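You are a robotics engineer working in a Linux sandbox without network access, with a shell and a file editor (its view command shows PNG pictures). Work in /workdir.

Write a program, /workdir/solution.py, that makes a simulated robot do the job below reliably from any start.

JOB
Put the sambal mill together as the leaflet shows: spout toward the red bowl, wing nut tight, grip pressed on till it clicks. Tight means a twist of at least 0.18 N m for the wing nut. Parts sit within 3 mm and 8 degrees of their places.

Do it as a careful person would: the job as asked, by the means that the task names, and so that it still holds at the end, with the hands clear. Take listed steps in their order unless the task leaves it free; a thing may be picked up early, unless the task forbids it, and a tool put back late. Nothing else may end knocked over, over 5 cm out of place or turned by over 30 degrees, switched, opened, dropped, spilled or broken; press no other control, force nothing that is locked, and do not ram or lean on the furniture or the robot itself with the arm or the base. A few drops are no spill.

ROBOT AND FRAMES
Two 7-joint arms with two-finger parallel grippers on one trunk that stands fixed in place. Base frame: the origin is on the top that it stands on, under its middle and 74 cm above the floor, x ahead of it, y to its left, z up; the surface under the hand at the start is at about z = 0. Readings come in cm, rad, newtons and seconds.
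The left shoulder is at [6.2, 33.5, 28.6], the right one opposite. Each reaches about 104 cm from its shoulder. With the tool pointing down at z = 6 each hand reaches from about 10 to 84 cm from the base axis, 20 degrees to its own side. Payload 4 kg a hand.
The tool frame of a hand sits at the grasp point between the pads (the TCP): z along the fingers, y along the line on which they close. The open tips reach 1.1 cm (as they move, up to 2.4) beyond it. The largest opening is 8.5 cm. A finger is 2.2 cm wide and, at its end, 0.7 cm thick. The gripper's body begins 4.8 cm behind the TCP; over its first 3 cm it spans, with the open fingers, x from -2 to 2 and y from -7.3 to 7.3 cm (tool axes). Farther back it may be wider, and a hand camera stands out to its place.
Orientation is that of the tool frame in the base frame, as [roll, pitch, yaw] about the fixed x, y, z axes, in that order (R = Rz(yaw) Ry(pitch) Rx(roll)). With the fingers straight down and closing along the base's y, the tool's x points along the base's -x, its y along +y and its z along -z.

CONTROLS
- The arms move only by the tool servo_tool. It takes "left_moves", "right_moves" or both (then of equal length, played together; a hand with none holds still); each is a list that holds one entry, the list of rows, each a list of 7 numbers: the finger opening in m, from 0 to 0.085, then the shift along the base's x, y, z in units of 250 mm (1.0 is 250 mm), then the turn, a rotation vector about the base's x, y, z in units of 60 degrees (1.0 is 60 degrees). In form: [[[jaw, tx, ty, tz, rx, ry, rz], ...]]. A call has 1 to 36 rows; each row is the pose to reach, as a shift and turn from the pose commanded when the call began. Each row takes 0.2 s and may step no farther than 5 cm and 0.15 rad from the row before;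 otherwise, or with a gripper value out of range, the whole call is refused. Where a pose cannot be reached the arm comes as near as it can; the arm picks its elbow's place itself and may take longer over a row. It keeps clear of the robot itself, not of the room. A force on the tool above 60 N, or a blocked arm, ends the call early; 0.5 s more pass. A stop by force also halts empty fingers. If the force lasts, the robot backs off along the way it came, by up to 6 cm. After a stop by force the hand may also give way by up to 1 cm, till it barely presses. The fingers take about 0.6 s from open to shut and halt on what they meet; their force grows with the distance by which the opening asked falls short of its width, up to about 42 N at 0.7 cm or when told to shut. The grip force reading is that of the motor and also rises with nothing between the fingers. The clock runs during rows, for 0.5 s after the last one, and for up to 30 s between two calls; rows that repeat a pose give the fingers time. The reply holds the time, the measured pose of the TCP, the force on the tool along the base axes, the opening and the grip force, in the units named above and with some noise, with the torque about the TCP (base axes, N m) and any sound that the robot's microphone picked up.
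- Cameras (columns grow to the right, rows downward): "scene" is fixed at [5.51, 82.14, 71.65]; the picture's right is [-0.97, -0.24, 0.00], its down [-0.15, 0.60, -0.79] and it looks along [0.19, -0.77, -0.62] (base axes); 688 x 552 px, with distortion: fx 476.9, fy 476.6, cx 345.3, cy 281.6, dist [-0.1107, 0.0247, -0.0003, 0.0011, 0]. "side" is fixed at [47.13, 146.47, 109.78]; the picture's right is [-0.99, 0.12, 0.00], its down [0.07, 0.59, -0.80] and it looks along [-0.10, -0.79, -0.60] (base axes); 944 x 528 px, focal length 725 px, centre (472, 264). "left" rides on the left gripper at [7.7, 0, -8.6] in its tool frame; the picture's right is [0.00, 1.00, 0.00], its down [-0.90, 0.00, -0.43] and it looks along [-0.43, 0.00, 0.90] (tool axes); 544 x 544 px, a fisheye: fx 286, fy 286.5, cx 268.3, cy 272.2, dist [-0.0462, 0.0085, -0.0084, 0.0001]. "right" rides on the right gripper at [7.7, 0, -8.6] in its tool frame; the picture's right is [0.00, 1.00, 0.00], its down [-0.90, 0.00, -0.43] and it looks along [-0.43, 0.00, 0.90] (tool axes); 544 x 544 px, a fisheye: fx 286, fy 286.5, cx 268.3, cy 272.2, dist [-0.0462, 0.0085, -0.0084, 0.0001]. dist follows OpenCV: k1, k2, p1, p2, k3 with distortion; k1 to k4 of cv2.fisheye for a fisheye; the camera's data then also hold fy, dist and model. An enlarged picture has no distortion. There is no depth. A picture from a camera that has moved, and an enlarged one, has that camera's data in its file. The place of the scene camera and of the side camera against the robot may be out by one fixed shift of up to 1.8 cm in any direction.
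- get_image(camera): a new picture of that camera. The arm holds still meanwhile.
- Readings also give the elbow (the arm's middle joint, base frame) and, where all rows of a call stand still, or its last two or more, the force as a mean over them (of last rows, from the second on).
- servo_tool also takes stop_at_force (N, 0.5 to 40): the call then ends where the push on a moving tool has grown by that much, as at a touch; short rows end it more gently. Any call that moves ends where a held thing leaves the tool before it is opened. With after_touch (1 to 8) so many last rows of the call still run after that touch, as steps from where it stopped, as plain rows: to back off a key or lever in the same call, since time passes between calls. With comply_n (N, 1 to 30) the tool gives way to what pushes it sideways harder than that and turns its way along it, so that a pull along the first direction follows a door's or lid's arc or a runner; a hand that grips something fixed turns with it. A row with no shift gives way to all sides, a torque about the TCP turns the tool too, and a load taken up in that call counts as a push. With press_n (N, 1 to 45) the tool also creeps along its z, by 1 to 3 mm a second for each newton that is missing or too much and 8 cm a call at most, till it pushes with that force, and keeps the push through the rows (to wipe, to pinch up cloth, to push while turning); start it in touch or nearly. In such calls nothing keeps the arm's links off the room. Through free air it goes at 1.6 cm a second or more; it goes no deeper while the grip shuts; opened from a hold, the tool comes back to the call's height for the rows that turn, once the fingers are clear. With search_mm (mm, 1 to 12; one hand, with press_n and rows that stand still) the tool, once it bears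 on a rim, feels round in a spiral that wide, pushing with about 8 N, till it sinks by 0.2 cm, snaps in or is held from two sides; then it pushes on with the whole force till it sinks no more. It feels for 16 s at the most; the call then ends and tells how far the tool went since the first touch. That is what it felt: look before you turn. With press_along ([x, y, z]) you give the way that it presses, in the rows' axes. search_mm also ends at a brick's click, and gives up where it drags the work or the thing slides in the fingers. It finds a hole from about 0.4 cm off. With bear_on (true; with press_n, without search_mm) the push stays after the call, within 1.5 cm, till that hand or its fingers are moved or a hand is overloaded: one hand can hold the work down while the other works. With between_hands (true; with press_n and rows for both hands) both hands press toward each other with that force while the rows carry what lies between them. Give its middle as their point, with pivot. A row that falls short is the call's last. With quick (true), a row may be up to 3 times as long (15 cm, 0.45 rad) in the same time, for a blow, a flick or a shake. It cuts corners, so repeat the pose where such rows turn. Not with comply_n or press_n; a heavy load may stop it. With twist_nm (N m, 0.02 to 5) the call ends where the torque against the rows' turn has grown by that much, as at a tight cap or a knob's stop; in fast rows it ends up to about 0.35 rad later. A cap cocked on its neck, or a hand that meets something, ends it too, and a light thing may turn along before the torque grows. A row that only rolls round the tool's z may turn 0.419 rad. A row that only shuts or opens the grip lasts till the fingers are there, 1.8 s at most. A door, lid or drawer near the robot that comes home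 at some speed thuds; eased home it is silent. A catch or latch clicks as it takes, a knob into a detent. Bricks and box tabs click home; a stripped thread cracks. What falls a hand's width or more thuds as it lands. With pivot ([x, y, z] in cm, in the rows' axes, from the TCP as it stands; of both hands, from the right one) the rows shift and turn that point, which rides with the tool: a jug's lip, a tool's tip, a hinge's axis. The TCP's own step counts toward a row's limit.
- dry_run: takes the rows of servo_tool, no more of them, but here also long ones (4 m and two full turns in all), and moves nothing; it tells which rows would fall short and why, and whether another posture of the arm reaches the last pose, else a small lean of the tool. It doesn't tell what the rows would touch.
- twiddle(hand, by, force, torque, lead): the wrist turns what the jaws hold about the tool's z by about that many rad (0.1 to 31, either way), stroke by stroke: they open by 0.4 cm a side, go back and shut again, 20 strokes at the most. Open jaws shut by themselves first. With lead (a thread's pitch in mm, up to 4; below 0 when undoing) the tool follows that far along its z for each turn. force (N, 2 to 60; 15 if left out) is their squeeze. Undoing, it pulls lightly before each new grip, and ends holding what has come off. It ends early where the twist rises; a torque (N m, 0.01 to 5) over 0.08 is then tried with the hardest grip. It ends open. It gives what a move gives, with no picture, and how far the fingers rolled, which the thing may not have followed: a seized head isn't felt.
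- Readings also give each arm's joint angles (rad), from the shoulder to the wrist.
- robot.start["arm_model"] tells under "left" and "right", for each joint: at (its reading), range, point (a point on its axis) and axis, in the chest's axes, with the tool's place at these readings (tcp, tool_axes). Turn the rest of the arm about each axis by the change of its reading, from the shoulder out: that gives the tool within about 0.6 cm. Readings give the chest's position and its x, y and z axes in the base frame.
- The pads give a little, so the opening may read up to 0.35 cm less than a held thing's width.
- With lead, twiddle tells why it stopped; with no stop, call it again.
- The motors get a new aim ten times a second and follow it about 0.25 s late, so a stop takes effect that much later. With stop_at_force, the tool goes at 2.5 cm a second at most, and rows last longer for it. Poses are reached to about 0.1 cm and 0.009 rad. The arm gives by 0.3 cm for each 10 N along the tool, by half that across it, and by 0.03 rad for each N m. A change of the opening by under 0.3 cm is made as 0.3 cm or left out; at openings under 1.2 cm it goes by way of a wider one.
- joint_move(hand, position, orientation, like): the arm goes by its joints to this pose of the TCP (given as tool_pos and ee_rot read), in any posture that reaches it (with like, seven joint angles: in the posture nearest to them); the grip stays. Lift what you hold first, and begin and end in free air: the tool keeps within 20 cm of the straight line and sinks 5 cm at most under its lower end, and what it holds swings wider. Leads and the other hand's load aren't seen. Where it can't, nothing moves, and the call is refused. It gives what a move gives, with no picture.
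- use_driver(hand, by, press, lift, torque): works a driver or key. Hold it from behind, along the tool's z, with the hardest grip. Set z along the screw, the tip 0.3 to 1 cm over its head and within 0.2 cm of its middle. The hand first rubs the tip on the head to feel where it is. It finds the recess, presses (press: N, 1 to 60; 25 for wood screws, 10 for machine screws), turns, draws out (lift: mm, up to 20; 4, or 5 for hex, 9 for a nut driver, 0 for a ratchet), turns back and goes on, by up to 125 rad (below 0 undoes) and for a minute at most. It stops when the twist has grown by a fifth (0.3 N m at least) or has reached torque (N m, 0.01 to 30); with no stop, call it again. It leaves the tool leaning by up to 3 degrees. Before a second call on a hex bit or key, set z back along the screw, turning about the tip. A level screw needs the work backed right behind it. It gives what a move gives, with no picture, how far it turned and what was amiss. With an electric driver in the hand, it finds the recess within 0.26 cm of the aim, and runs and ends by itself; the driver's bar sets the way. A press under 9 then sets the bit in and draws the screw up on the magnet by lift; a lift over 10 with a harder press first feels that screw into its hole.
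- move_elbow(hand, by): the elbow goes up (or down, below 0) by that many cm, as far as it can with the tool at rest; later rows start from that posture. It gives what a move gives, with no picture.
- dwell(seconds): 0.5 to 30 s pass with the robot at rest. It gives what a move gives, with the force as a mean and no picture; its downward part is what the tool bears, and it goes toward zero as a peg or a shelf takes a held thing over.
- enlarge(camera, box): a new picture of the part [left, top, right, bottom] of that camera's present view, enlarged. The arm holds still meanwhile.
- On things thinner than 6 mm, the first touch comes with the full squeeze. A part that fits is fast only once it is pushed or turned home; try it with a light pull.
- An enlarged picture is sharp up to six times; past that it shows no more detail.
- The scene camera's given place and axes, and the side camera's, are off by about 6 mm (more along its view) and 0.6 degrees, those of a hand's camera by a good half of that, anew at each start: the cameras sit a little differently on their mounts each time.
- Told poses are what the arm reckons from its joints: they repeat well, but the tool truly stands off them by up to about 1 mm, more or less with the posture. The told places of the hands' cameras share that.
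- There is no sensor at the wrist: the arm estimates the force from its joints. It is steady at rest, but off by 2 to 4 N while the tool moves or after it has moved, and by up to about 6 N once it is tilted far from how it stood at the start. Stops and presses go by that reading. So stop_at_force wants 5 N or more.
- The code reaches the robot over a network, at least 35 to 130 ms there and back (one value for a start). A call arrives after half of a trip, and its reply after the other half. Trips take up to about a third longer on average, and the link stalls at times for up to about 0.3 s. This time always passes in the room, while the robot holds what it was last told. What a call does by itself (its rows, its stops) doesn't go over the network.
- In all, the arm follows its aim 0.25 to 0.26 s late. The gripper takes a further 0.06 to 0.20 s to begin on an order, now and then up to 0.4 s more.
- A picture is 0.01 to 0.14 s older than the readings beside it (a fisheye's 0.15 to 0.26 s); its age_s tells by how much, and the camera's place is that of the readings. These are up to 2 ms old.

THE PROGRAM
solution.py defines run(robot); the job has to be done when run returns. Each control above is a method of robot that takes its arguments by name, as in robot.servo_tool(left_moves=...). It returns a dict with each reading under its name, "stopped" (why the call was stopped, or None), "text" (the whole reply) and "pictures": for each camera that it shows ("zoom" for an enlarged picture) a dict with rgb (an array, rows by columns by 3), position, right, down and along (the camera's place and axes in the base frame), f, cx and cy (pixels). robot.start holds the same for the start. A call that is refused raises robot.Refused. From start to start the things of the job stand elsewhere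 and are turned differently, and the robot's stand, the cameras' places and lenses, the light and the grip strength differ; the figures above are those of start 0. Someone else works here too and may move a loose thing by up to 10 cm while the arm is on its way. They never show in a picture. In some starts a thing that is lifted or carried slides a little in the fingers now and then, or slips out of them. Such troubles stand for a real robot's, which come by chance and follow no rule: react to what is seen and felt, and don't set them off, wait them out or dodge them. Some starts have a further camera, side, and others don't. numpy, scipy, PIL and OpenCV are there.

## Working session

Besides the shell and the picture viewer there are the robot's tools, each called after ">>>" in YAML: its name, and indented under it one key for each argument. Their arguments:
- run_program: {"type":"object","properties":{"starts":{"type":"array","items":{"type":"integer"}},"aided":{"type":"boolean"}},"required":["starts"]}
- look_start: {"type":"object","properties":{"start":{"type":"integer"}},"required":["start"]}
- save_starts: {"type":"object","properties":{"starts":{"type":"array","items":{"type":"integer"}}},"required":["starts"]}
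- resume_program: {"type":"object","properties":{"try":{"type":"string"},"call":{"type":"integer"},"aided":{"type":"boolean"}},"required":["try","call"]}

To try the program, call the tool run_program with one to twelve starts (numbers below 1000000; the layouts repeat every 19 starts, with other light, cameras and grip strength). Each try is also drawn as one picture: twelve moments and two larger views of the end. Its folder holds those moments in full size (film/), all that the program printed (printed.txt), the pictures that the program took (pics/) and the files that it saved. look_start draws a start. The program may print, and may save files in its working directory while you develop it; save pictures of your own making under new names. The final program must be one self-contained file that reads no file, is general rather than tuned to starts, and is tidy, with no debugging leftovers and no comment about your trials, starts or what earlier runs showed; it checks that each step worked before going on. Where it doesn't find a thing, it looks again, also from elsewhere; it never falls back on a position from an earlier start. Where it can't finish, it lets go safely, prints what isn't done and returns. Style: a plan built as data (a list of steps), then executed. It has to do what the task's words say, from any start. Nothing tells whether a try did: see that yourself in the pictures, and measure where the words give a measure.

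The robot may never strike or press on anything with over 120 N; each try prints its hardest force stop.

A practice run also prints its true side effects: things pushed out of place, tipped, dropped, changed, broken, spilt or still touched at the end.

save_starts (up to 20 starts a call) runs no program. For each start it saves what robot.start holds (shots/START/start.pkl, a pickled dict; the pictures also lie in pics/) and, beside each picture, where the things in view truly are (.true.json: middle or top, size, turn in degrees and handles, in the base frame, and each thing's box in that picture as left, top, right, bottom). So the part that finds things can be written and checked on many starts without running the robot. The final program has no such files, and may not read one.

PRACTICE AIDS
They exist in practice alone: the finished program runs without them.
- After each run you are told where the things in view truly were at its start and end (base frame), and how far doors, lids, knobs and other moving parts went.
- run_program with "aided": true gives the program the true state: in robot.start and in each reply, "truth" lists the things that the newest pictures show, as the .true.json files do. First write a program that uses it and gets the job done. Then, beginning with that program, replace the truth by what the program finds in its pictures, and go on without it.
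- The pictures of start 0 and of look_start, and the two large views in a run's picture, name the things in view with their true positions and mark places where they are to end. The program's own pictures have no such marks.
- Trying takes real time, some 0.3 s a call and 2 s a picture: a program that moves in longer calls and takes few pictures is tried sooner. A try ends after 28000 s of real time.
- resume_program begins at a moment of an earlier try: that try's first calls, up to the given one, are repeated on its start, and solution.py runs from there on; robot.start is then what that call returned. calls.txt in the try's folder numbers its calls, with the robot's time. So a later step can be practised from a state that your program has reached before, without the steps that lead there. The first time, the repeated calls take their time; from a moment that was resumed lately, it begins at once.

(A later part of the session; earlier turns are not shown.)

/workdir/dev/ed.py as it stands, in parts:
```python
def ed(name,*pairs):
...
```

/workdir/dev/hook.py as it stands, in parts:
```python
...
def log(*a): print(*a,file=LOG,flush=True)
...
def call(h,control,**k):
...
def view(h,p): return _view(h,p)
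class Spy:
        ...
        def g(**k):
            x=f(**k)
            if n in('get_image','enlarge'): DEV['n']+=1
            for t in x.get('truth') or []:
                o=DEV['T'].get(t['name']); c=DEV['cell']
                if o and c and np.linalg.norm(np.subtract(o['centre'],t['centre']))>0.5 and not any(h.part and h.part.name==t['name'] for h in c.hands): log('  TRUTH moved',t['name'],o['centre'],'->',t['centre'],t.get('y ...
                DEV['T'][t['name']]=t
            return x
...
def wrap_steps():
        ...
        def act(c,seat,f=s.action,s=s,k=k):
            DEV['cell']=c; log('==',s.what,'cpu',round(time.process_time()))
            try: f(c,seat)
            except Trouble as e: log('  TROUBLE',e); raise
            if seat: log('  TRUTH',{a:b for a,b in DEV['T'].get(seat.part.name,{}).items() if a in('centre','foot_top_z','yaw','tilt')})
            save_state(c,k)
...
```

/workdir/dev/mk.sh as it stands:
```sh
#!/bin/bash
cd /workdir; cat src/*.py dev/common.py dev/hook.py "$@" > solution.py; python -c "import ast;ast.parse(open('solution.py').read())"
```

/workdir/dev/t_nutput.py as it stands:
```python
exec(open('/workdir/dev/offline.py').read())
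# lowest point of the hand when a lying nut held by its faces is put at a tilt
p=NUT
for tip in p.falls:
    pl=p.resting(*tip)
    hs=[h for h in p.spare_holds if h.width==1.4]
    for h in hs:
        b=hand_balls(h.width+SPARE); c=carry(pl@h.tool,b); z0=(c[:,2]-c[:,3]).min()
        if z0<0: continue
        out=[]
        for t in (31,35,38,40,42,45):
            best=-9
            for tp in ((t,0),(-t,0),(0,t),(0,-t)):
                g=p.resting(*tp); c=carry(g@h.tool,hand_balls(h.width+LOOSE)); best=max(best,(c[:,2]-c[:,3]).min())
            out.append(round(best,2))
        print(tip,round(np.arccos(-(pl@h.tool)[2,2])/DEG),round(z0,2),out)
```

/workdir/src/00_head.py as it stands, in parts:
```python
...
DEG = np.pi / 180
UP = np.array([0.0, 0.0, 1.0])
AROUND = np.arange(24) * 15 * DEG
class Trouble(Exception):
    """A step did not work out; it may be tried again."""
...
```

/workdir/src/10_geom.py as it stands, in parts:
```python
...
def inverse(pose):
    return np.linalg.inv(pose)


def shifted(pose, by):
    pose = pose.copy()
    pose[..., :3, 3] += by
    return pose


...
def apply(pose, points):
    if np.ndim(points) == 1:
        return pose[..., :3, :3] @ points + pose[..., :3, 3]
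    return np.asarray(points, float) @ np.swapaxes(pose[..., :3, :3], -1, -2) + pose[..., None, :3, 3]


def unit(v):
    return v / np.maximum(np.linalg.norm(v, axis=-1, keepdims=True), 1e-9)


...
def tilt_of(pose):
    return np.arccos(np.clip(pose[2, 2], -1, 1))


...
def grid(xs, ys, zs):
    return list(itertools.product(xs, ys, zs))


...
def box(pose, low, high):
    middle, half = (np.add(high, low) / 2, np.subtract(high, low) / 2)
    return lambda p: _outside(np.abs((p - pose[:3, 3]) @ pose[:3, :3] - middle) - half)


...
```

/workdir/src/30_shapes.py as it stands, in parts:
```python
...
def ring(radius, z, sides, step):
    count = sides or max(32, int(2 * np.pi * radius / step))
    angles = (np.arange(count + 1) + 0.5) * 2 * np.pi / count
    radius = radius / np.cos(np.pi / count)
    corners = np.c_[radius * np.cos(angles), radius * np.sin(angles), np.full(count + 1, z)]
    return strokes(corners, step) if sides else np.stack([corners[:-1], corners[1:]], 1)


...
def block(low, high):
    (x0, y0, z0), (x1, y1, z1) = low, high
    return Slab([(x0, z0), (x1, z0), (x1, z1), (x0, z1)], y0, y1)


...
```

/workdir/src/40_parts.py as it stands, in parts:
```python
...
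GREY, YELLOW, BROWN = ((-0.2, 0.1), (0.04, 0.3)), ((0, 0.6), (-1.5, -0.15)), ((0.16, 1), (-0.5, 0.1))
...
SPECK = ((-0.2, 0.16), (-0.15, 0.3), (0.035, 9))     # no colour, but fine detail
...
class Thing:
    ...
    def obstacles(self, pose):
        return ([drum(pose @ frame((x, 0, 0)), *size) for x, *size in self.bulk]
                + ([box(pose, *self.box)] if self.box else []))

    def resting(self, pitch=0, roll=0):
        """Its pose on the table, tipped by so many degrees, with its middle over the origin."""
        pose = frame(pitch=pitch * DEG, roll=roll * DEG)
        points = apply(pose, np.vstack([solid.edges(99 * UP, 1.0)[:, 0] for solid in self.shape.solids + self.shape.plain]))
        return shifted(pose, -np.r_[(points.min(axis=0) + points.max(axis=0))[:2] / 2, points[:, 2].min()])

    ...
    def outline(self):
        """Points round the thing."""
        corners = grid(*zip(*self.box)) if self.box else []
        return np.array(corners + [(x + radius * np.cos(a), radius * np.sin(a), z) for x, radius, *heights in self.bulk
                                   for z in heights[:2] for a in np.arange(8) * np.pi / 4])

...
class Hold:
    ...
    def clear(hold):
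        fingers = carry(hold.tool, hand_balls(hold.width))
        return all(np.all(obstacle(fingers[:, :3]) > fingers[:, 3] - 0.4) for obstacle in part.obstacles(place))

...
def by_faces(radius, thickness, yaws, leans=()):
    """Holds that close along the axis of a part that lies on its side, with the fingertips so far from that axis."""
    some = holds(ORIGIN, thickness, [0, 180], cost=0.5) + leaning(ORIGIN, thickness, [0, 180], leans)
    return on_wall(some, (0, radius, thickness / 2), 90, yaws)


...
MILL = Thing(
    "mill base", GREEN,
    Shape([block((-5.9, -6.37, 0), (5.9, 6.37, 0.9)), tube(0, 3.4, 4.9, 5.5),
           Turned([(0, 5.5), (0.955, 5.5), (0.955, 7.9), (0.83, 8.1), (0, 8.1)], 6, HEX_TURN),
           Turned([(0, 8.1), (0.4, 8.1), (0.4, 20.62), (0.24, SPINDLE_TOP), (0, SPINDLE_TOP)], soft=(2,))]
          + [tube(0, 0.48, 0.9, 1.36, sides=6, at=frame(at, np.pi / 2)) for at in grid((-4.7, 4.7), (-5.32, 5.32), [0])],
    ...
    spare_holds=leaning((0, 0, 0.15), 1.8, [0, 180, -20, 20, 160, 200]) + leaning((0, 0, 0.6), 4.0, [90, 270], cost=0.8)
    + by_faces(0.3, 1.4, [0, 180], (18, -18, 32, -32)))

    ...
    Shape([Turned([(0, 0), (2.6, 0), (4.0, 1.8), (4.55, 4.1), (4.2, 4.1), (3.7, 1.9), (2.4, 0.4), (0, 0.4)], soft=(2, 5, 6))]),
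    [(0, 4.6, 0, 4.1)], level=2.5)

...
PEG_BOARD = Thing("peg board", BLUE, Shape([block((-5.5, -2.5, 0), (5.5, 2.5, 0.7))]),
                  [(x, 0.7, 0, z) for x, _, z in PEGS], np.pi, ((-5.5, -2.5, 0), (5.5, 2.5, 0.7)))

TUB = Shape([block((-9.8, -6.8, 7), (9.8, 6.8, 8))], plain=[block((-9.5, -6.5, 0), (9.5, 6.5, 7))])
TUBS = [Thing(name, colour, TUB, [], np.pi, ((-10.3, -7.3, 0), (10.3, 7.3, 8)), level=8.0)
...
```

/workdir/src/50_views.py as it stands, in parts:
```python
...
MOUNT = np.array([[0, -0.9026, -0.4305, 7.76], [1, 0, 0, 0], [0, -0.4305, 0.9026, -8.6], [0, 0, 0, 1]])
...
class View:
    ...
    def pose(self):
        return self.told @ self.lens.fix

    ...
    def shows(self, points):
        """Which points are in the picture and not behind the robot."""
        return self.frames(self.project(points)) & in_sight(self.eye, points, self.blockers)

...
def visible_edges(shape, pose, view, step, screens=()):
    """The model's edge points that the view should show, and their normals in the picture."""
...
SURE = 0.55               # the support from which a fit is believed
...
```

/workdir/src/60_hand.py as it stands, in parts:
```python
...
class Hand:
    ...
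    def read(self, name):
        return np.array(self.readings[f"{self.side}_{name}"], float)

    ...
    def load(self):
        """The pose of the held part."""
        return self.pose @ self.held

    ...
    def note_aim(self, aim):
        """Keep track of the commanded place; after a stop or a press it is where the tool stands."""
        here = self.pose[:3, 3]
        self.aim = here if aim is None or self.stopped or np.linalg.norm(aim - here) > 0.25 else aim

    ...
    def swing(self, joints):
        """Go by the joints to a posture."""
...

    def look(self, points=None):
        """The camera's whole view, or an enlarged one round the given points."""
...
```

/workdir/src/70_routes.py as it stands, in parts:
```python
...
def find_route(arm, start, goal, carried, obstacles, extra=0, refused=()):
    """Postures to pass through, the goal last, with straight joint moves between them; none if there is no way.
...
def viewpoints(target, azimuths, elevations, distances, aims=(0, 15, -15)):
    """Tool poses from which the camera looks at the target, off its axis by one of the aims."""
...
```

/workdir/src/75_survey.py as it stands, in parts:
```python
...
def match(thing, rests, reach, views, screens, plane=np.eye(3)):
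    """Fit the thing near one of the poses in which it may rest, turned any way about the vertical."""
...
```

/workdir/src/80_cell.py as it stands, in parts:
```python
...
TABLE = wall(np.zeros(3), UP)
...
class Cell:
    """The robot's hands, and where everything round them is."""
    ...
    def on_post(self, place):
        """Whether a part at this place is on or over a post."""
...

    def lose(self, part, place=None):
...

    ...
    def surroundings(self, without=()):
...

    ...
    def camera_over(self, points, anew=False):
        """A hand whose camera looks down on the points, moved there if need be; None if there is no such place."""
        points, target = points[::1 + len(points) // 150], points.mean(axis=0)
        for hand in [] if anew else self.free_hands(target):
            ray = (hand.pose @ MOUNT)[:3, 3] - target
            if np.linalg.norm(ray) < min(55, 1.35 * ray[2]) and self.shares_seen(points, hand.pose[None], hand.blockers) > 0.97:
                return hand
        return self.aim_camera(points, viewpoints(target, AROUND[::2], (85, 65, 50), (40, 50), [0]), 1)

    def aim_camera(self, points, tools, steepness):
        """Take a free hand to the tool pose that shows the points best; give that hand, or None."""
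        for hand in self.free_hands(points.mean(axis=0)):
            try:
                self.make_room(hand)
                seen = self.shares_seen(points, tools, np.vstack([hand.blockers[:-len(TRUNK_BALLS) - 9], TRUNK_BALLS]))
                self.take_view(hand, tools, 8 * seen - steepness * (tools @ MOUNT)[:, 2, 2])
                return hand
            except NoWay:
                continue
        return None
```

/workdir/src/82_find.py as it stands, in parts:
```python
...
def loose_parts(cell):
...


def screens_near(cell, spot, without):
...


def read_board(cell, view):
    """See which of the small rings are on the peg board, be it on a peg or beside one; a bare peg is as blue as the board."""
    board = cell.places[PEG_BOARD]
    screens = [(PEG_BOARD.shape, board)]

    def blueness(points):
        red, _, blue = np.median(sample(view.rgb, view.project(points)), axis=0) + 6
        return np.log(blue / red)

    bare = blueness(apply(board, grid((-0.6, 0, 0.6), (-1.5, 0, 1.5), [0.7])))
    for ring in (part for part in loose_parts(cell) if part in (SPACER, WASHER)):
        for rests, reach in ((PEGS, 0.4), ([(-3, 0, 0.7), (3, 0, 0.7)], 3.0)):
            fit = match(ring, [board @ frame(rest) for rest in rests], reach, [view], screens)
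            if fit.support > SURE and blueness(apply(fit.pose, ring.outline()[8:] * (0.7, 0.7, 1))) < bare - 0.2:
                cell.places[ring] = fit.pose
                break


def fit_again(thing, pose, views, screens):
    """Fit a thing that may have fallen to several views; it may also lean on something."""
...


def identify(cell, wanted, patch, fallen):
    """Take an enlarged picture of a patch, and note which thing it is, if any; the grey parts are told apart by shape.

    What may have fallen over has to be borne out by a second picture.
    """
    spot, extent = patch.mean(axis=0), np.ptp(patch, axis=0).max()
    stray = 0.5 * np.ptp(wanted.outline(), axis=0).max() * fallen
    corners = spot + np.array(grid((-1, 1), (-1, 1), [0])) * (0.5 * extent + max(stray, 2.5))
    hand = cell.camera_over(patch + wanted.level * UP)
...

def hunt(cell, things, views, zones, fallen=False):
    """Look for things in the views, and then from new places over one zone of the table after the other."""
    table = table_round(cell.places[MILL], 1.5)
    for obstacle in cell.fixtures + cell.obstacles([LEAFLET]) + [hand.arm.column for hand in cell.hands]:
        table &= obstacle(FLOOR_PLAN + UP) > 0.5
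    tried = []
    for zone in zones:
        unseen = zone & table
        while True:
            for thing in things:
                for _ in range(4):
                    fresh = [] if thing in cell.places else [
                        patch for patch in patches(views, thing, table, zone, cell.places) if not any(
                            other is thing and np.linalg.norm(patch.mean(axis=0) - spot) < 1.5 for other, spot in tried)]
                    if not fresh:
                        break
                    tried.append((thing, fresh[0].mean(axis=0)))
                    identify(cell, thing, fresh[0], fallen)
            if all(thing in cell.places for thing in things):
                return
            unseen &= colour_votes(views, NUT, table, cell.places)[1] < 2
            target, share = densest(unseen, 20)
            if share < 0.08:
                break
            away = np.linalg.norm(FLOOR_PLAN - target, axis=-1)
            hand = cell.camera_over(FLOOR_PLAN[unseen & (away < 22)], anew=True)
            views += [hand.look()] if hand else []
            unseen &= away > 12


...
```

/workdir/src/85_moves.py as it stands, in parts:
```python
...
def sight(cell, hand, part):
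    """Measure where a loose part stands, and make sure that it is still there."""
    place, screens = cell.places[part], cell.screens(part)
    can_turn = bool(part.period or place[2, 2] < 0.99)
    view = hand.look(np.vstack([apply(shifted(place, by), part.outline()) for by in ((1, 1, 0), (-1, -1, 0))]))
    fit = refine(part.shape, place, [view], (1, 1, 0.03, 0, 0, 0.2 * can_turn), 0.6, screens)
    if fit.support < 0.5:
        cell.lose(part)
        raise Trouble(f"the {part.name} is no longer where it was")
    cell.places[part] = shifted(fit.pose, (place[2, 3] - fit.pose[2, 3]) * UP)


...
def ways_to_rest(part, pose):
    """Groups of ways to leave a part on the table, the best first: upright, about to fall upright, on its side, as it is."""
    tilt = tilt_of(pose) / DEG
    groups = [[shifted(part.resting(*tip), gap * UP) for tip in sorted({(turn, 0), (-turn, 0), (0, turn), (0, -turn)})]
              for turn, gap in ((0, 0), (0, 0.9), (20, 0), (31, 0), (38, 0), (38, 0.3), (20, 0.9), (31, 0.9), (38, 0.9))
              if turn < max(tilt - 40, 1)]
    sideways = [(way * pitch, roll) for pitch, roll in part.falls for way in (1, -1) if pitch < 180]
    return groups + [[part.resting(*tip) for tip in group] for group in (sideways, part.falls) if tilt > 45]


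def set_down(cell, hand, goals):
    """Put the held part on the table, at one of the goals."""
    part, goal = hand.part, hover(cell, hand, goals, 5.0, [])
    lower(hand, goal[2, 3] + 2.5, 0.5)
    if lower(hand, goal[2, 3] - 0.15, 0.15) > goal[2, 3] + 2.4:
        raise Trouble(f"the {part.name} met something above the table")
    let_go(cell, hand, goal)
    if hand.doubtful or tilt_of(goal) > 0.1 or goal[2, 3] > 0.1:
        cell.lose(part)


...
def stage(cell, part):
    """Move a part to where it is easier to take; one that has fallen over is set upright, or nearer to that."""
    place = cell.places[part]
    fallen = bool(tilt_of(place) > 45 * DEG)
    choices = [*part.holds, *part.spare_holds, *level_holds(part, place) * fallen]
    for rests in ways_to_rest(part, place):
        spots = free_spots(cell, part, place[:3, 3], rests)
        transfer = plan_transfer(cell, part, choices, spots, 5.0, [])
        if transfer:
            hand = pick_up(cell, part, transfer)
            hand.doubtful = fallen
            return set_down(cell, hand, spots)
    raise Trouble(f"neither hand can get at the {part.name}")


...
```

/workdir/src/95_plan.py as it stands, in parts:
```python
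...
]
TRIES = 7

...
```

View /tmp/a.png

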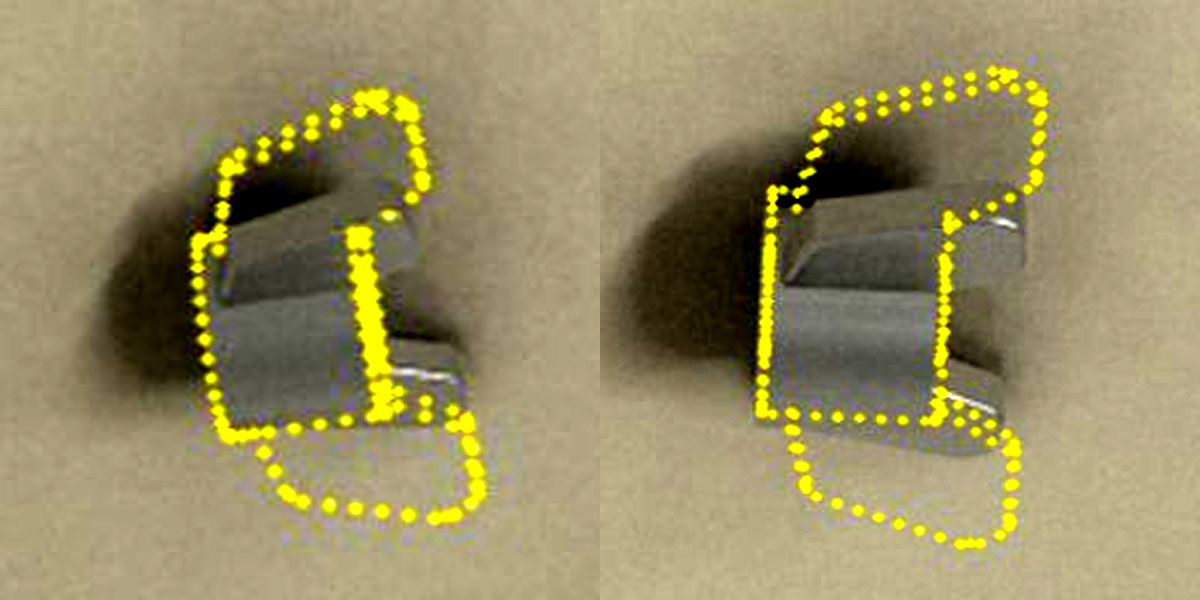

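```bash
cd /workdir; cat dev/ed.py; python - <<'E'
exec(open('/workdir/dev/ed.py').read())
ed('40', "block((-9.8, -6.8, 7), (9.8, 6.8, 8))", "block((-9.8, -6.8, 7.7), (9.8, 6.8, 8))",
   "by_faces(0.3, 1.4,", "by_faces(0.45, 1.4,",
   "    [(0, 4.6, 0, 4.1)], level=2.5)", "    [(0, 3.5, 0, 1), (0, 4.2, 1, 2), (0, 4.6, 2, 4.1)], level=2.5)")
ed('80', """        return self.aim_camera(points, viewpoints(target, AROUND[::2], (85, 65, 50), (40, 50), [0]), 1)

    def aim_camera(self, points, tools, steepness):
        \"\"\"Take a free hand to the tool pose that shows the points best; give that hand, or None.\"\"\"""",
"""        tools = viewpoints(target, AROUND[::2], (85, 65, 50), (40, 50), [0])
        return self.aim_camera(points, tools, -(tools @ MOUNT)[:, 2, 2])

    def another_view(self, points, views):
        \"\"\"The views, and an enlarged picture of the points from a side that they do not show yet.\"\"\"
        target = points.mean(axis=0)
        tools = viewpoints(target, AROUND, (38, 50, 70), (26, 34), [0])
        alike = unit((tools @ MOUNT)[:, :3, 3] - target) @ unit(np.array([view.eye for view in views]) - target).T
        hand = self.aim_camera(points, tools, -5 * np.maximum(alike.max(axis=1), 0.5))
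        return views + ([hand.look(points)] if hand else [])

    def aim_camera(self, points, tools, merits):
        \"\"\"Take a free hand to a tool pose of high merit that shows the points well; give that hand, or None.\"\"\"""",
"8 * seen - steepness * (tools @ MOUNT)[:, 2, 2])", "8 * seen + merits)")
ed('82', ("def identify", "def hunt"), '''def evidence(thing, fit, views, screens):
    """A fit's support, less if much of the thing is hidden, and the number of edge points that it rests on."""
    seen, whole = (sum(len(visible_edges(thing.shape, fit.pose, view, 0.1, hiding)[0]) for view in views)
                   for hiding in (screens, ()))
    shown = max(view.shows(apply(fit.pose, thing.outline())).mean() for view in views)
    return fit.support * min(1, shown / 0.7) * min(1, seen / (0.6 * whole + 1)), seen


def identify(cell, wanted, patch, fallen):
    """Take an enlarged picture of a patch, and note which thing it is, if any; the grey parts are told apart by shape.

    What is in doubt, or may have fallen over, has to be borne out by pictures from other sides.
    """
    spot, extent = patch.mean(axis=0), np.ptp(patch, axis=0).max()
    stray = 0.5 * np.ptp(wanted.outline(), axis=0).max() * fallen
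    corners = spot + np.array(grid((-1, 1), (-1, 1), [0])) * (0.5 * extent + max(stray, 2.5))
    hand = cell.camera_over(patch + wanted.level * UP)
    if not hand:
        return
    views = [hand.look(np.vstack([corners, corners + wanted.outline()[:, 2].max() * UP]))]
    rivals = [part for part in loose_parts(cell) if part.colour is GREY and wanted.colour in (GREY, SPECK)]
    things = list(dict.fromkeys([wanted] + rivals))
    screens, found = screens_near(cell, spot, things), []
    for thing in things:
        reach = np.clip(0.5 * extent - 0.25 * np.ptp(thing.outline(), axis=0)[:2].min(), max(stray, 2), 6)
        found += [(thing, match(thing, [shifted(thing.resting(*tip), spot)], reach, views, screens))
                  for tip in [(0, 0), *thing.falls * (fallen and thing is wanted)]]
    for least, enough in ((0.4, 2 if fallen else SURE), (0.36, 0.65), (0.5, 0.5)):
        supports, counts = np.array([evidence(*one, views, screens) for one in found]).T
        if not least < supports.max() < enough:
            break
        found = [one for one, support in zip(found, supports) if support > 0.6 * supports.max()]
        views = cell.another_view(np.vstack([apply(fit.pose, thing.outline() * 1.2) for thing, fit in found]), views)
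        found = [(thing, fit_again(thing, fit.pose, views, screens)) for thing, fit in found]
    if supports.max() >= enough:
        thing, fit = found[np.argmax((supports - 0.45) * counts * (supports >= enough))]
        cell.places[thing] = fit.pose
        if thing is PEG_BOARD:
            read_board(cell, views[0])


''',
"""            if fit.support > SURE and blueness(apply(fit.pose, ring.outline()[8:] * (0.7, 0.7, 1))) < bare - 0.2:
""", """            top = apply(fit.pose, ring.outline()[8:] * (0.7, 0.7, 1))
            if fit.support > SURE and blueness(top) < bare - 0.2 and box(board, *PEG_BOARD.box)(fit.pose[:3, 3]) < 0.1:
""")
ed('85', "((0, 0), (0, 0.9), (20, 0), (31, 0), (38, 0), (38, 0.3), (20, 0.9), (31, 0.9), (38, 0.9))", "((0, 0), (0, 0.9), (20, 0.3), (31, 0.3), (38, 0.3), (20, 0.9), (31, 0.9), (38, 0.9))",
 "goal[2, 3] - 0.15, 0.15)", "goal[2, 3] - 0.45, 0.12)",
 """    raise Trouble(f"neither hand can get at the {part.name}")""", """    cell.lose(part)
    raise Trouble(f"neither hand can get at the {part.name}")""")
ed('95', "TRIES = 7", "TRIES = 12")
E
grep -n "falls" src/*.py | cut -c1-160; python dev/t_nutput.py 2>&1 | sed 's/np.float64//g' | head -4
```

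```text
def ed(name,*pairs):
    import glob
    p,=glob.glob(f'/workdir/src/{name}*') if not name.endswith('.py') else ['/workdir/'+name]; s=open(p).read()
    for old,new in zip(pairs[::2],pairs[1::2]):
        if isinstance(old,tuple):
            a=s.index(old[0]); b=s.index(old[1],a+1) if old[1] else len(s); s=s[:a]+new+s[b:]
        else:
            assert s.count(old)==1,(name,s.count(old),old); s=s.replace(old,new)
    open(p,'w').write(s)
src/40_parts.py:19:    falls: tuple = ()        # (pitch, roll) in degrees of the ways that it may lie other than upright
src/40_parts.py:138:    [(0, 2.8, 0, 3.0)], falls=[(90, 0), (180, 0)],
src/40_parts.py:145:    "brass spacer", YELLOW, Shape([tube(0.45, 1.1, 0, 0.6)]), [(0, 1.1, 0, 0.6)], falls=[(90, 0)],
src/40_parts.py:155:    [(0, 2.8, 0, 2.4), (0, 1.25, 2.4, 6), (0, 1.25, 6, 9.4)], SIXTH, falls=[(104, 0)],
src/40_parts.py:162:    [(0, 2.75, 0, 2.3), (0, 3.3, 2.3, 3.1), (0, 3.9, 3.1, 4.0), (0, 4.82, 4.0, 5.8)], falls=[(68, 0), (180, 0)], level=4.5,
src/40_parts.py:172:    2 * np.pi, falls=[(0, 90), (0, -90)],
src/40_parts.py:179:    "nylon washer", SPECK, Shape([tube(0.45, 1.46, 0, 0.9)]), [(0, 1.46, 0, 0.9)], falls=[(90, 0)],
src/40_parts.py:187:    [(0, 0.9, 0, 1.4), (-1.4, 0.65, 0, 2.1), (1.4, 0.65, 0, 2.1)], np.pi, falls=[(18, 90), (-18, 90)],
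src/40_parts.py:195:    [(0, 1.2, 0, 2.8), (0, 1.5, 2.8, 5.8)], falls=[(86, 0)],
src/82_find.py:64:                  for tip in [(0, 0), *thing.falls * (fallen and thing is wanted)]]
src/85_moves.py:152:    sideways = [(way * pitch, roll) for pitch, roll in part.falls for way in (1, -1) if pitch < 180]
src/85_moves.py:153:    return groups + [[part.resting(*tip) for tip in group] for group in (sideways, part.falls) if tilt > 45]
/workdir/dev/t_nutput.py:16: RuntimeWarning: invalid value encountered in arccos
  print(tip,round(np.arccos(-(pl@h.tool)[2,2])/DEG),round(z0,2),out)
(18, 90) 18 1.13 [(-0.4), (-0.22), (-0.09), (0.0), (0.09), (0.22)]
(18, 90) 18 1.13 [(-0.4), (-0.22), (-0.09), (0.0), (0.09), (0.22)]
```

```bash
cd /workdir; python - <<'E'
exec(open('/workdir/dev/ed.py').read())
ed('85', "(31, 0.3), (38, 0.3)", "(31, 0.3), (35, 0.3), (38, 0.3)")
E
cat > dev/x_slip.py <<'E'
# dev: injected slips in the whole job
import builtins, resource
SL=dict(rng=None,count={},armed=False,P=(.6,.08))
def truth_now(c,part):
    c.robot.get_image(camera='scene'); t=DEV['T'].get(part.name); m=inverse(c.places[MILL])
    return t['tilt'],t['foot_top_z'][0],np.round(apply(m,np.array(t['centre']))[:2]).astype(int).tolist()
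def drop(c,h):
    rng=SL['rng']; part=h.part; at=apply(inverse(c.places[MILL]),h.load[:3,3]).round().astype(int).tolist(); SL['armed']=False
    step=np.r_[rng.normal(0,.7,2),.3,rng.normal(0,.04,3)]
    rows=[[h.jaw/100 if k<2 else (h.span+.7)/100,*map(float,np.r_[step[:3]/25,step[3:]/(60*DEG)]*k)] for k in range(1,5)]
    h.jaw=h.span+.7; h.call('servo_tool',**{h.side+'_moves':[rows]}); h.note_aim(None); h.call('dwell',seconds=2); h.sounds.clear()
    t=truth_now(c,part); print('*',part.name.split()[0 if 'burr' in part.name else -1],at,t); log('** FELL',part.name,at,t)
    if t[1]<-10: raise SystemExit
    raise Trouble('slip')
_lift=lift
def lift(c,h):
    _lift(c,h)
    if SL['rng'] is None: SL['rng']=np.random.default_rng(int(abs(c.places[MILL][0,3])*1e4))
    n=SL['count'].get(h.part,0); SL['count'][h.part]=n+1; SL['armed']=False
    if SL['rng'].random()<SL['P'][n>0] and not c.on_post(h.load):
        if SL['rng'].random()<.3: drop(c,h)
        SL['armed']=True
_travel=Cell.travel
def travel(c,h,joints):
    if h.part and SL['armed']:
        SL['armed']=False
        route=find_route(h.arm,h.joints,joints,h.carried,[TABLE]+c.surroundings()+h.other.arm.obstacles(h.other.joints))
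        u=SL['rng'].uniform(0,len(route))*.95; ok=bool(route)
        try:
            for j in route[:int(u)]: h.swing(j)
            if ok: h.swing(h.joints+(route[int(u)]-h.joints)*(u%1))
        except Trouble: ok=False
        if ok: drop(c,h)
    _travel(c,h,joints)
Cell.travel=travel
_set_down=set_down
def set_down(c,h,goals):
    p=h.part; _set_down(c,h,goals); g=c.places.get(p,c.last_seen.get(p))
    if h.doubtful: t=truth_now(c,p); log('** SET',p.name,round(tilt_of(g)/DEG),g[:3,3],t); print('  set',round(tilt_of(g)/DEG),'->',t[0])
def print(*a,**k):
    s=' '.join(map(str,a))
    if not (s.startswith('[') and 'thud' in s or s.endswith(': slip')): builtins.print(s.split(': ',1)[-1][:70] if ': ' in s and not s.startswith('Not') else s[:70],**k)
E
cat >> dev/h_log.py <<'E'
    finally:
        import resource; log('RSS MB',resource.getrusage(0).ru_maxrss//1024)
E
tail -8 dev/h_log.py; bash dev/mk.sh dev/x_slip.py dev/h_log.py; sed -n '/^def wrap_steps/,/^def snap/p' dev/hook.py | head -5; sed -i "s/log('==',s.what,'cpu',round(time.process_time()))/log('==',s.what,'rss',__import__('resource').getrusage(0).ru_maxrss\/\/1024,'cpu',round(time.process_time()))/" dev/hook.py; bash dev/mk.sh dev/x_slip.py dev/h_log.py
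```

```text
        t,f,v=max([m for m in DEV['m'] if m[0] in new] or DEV['m'],key=lambda m:m[1].support); dump('ident_'+t.name.split()[-1],v,[(t.shape,f.pose)])
wrap_steps()
_run=run
def run(robot):
    try: _run(Spy(robot))
    except SystemExit: pass
    finally:
        import resource; log('RSS MB',resource.getrusage(0).ru_maxrss//1024)
def wrap_steps():
    for k,s in enumerate(PLAN):
        def act(c,seat,f=s.action,s=s,k=k):
            DEV['cell']=c; log('==',s.what,'cpu',round(time.process_time()))
            try: f(c,seat)
```

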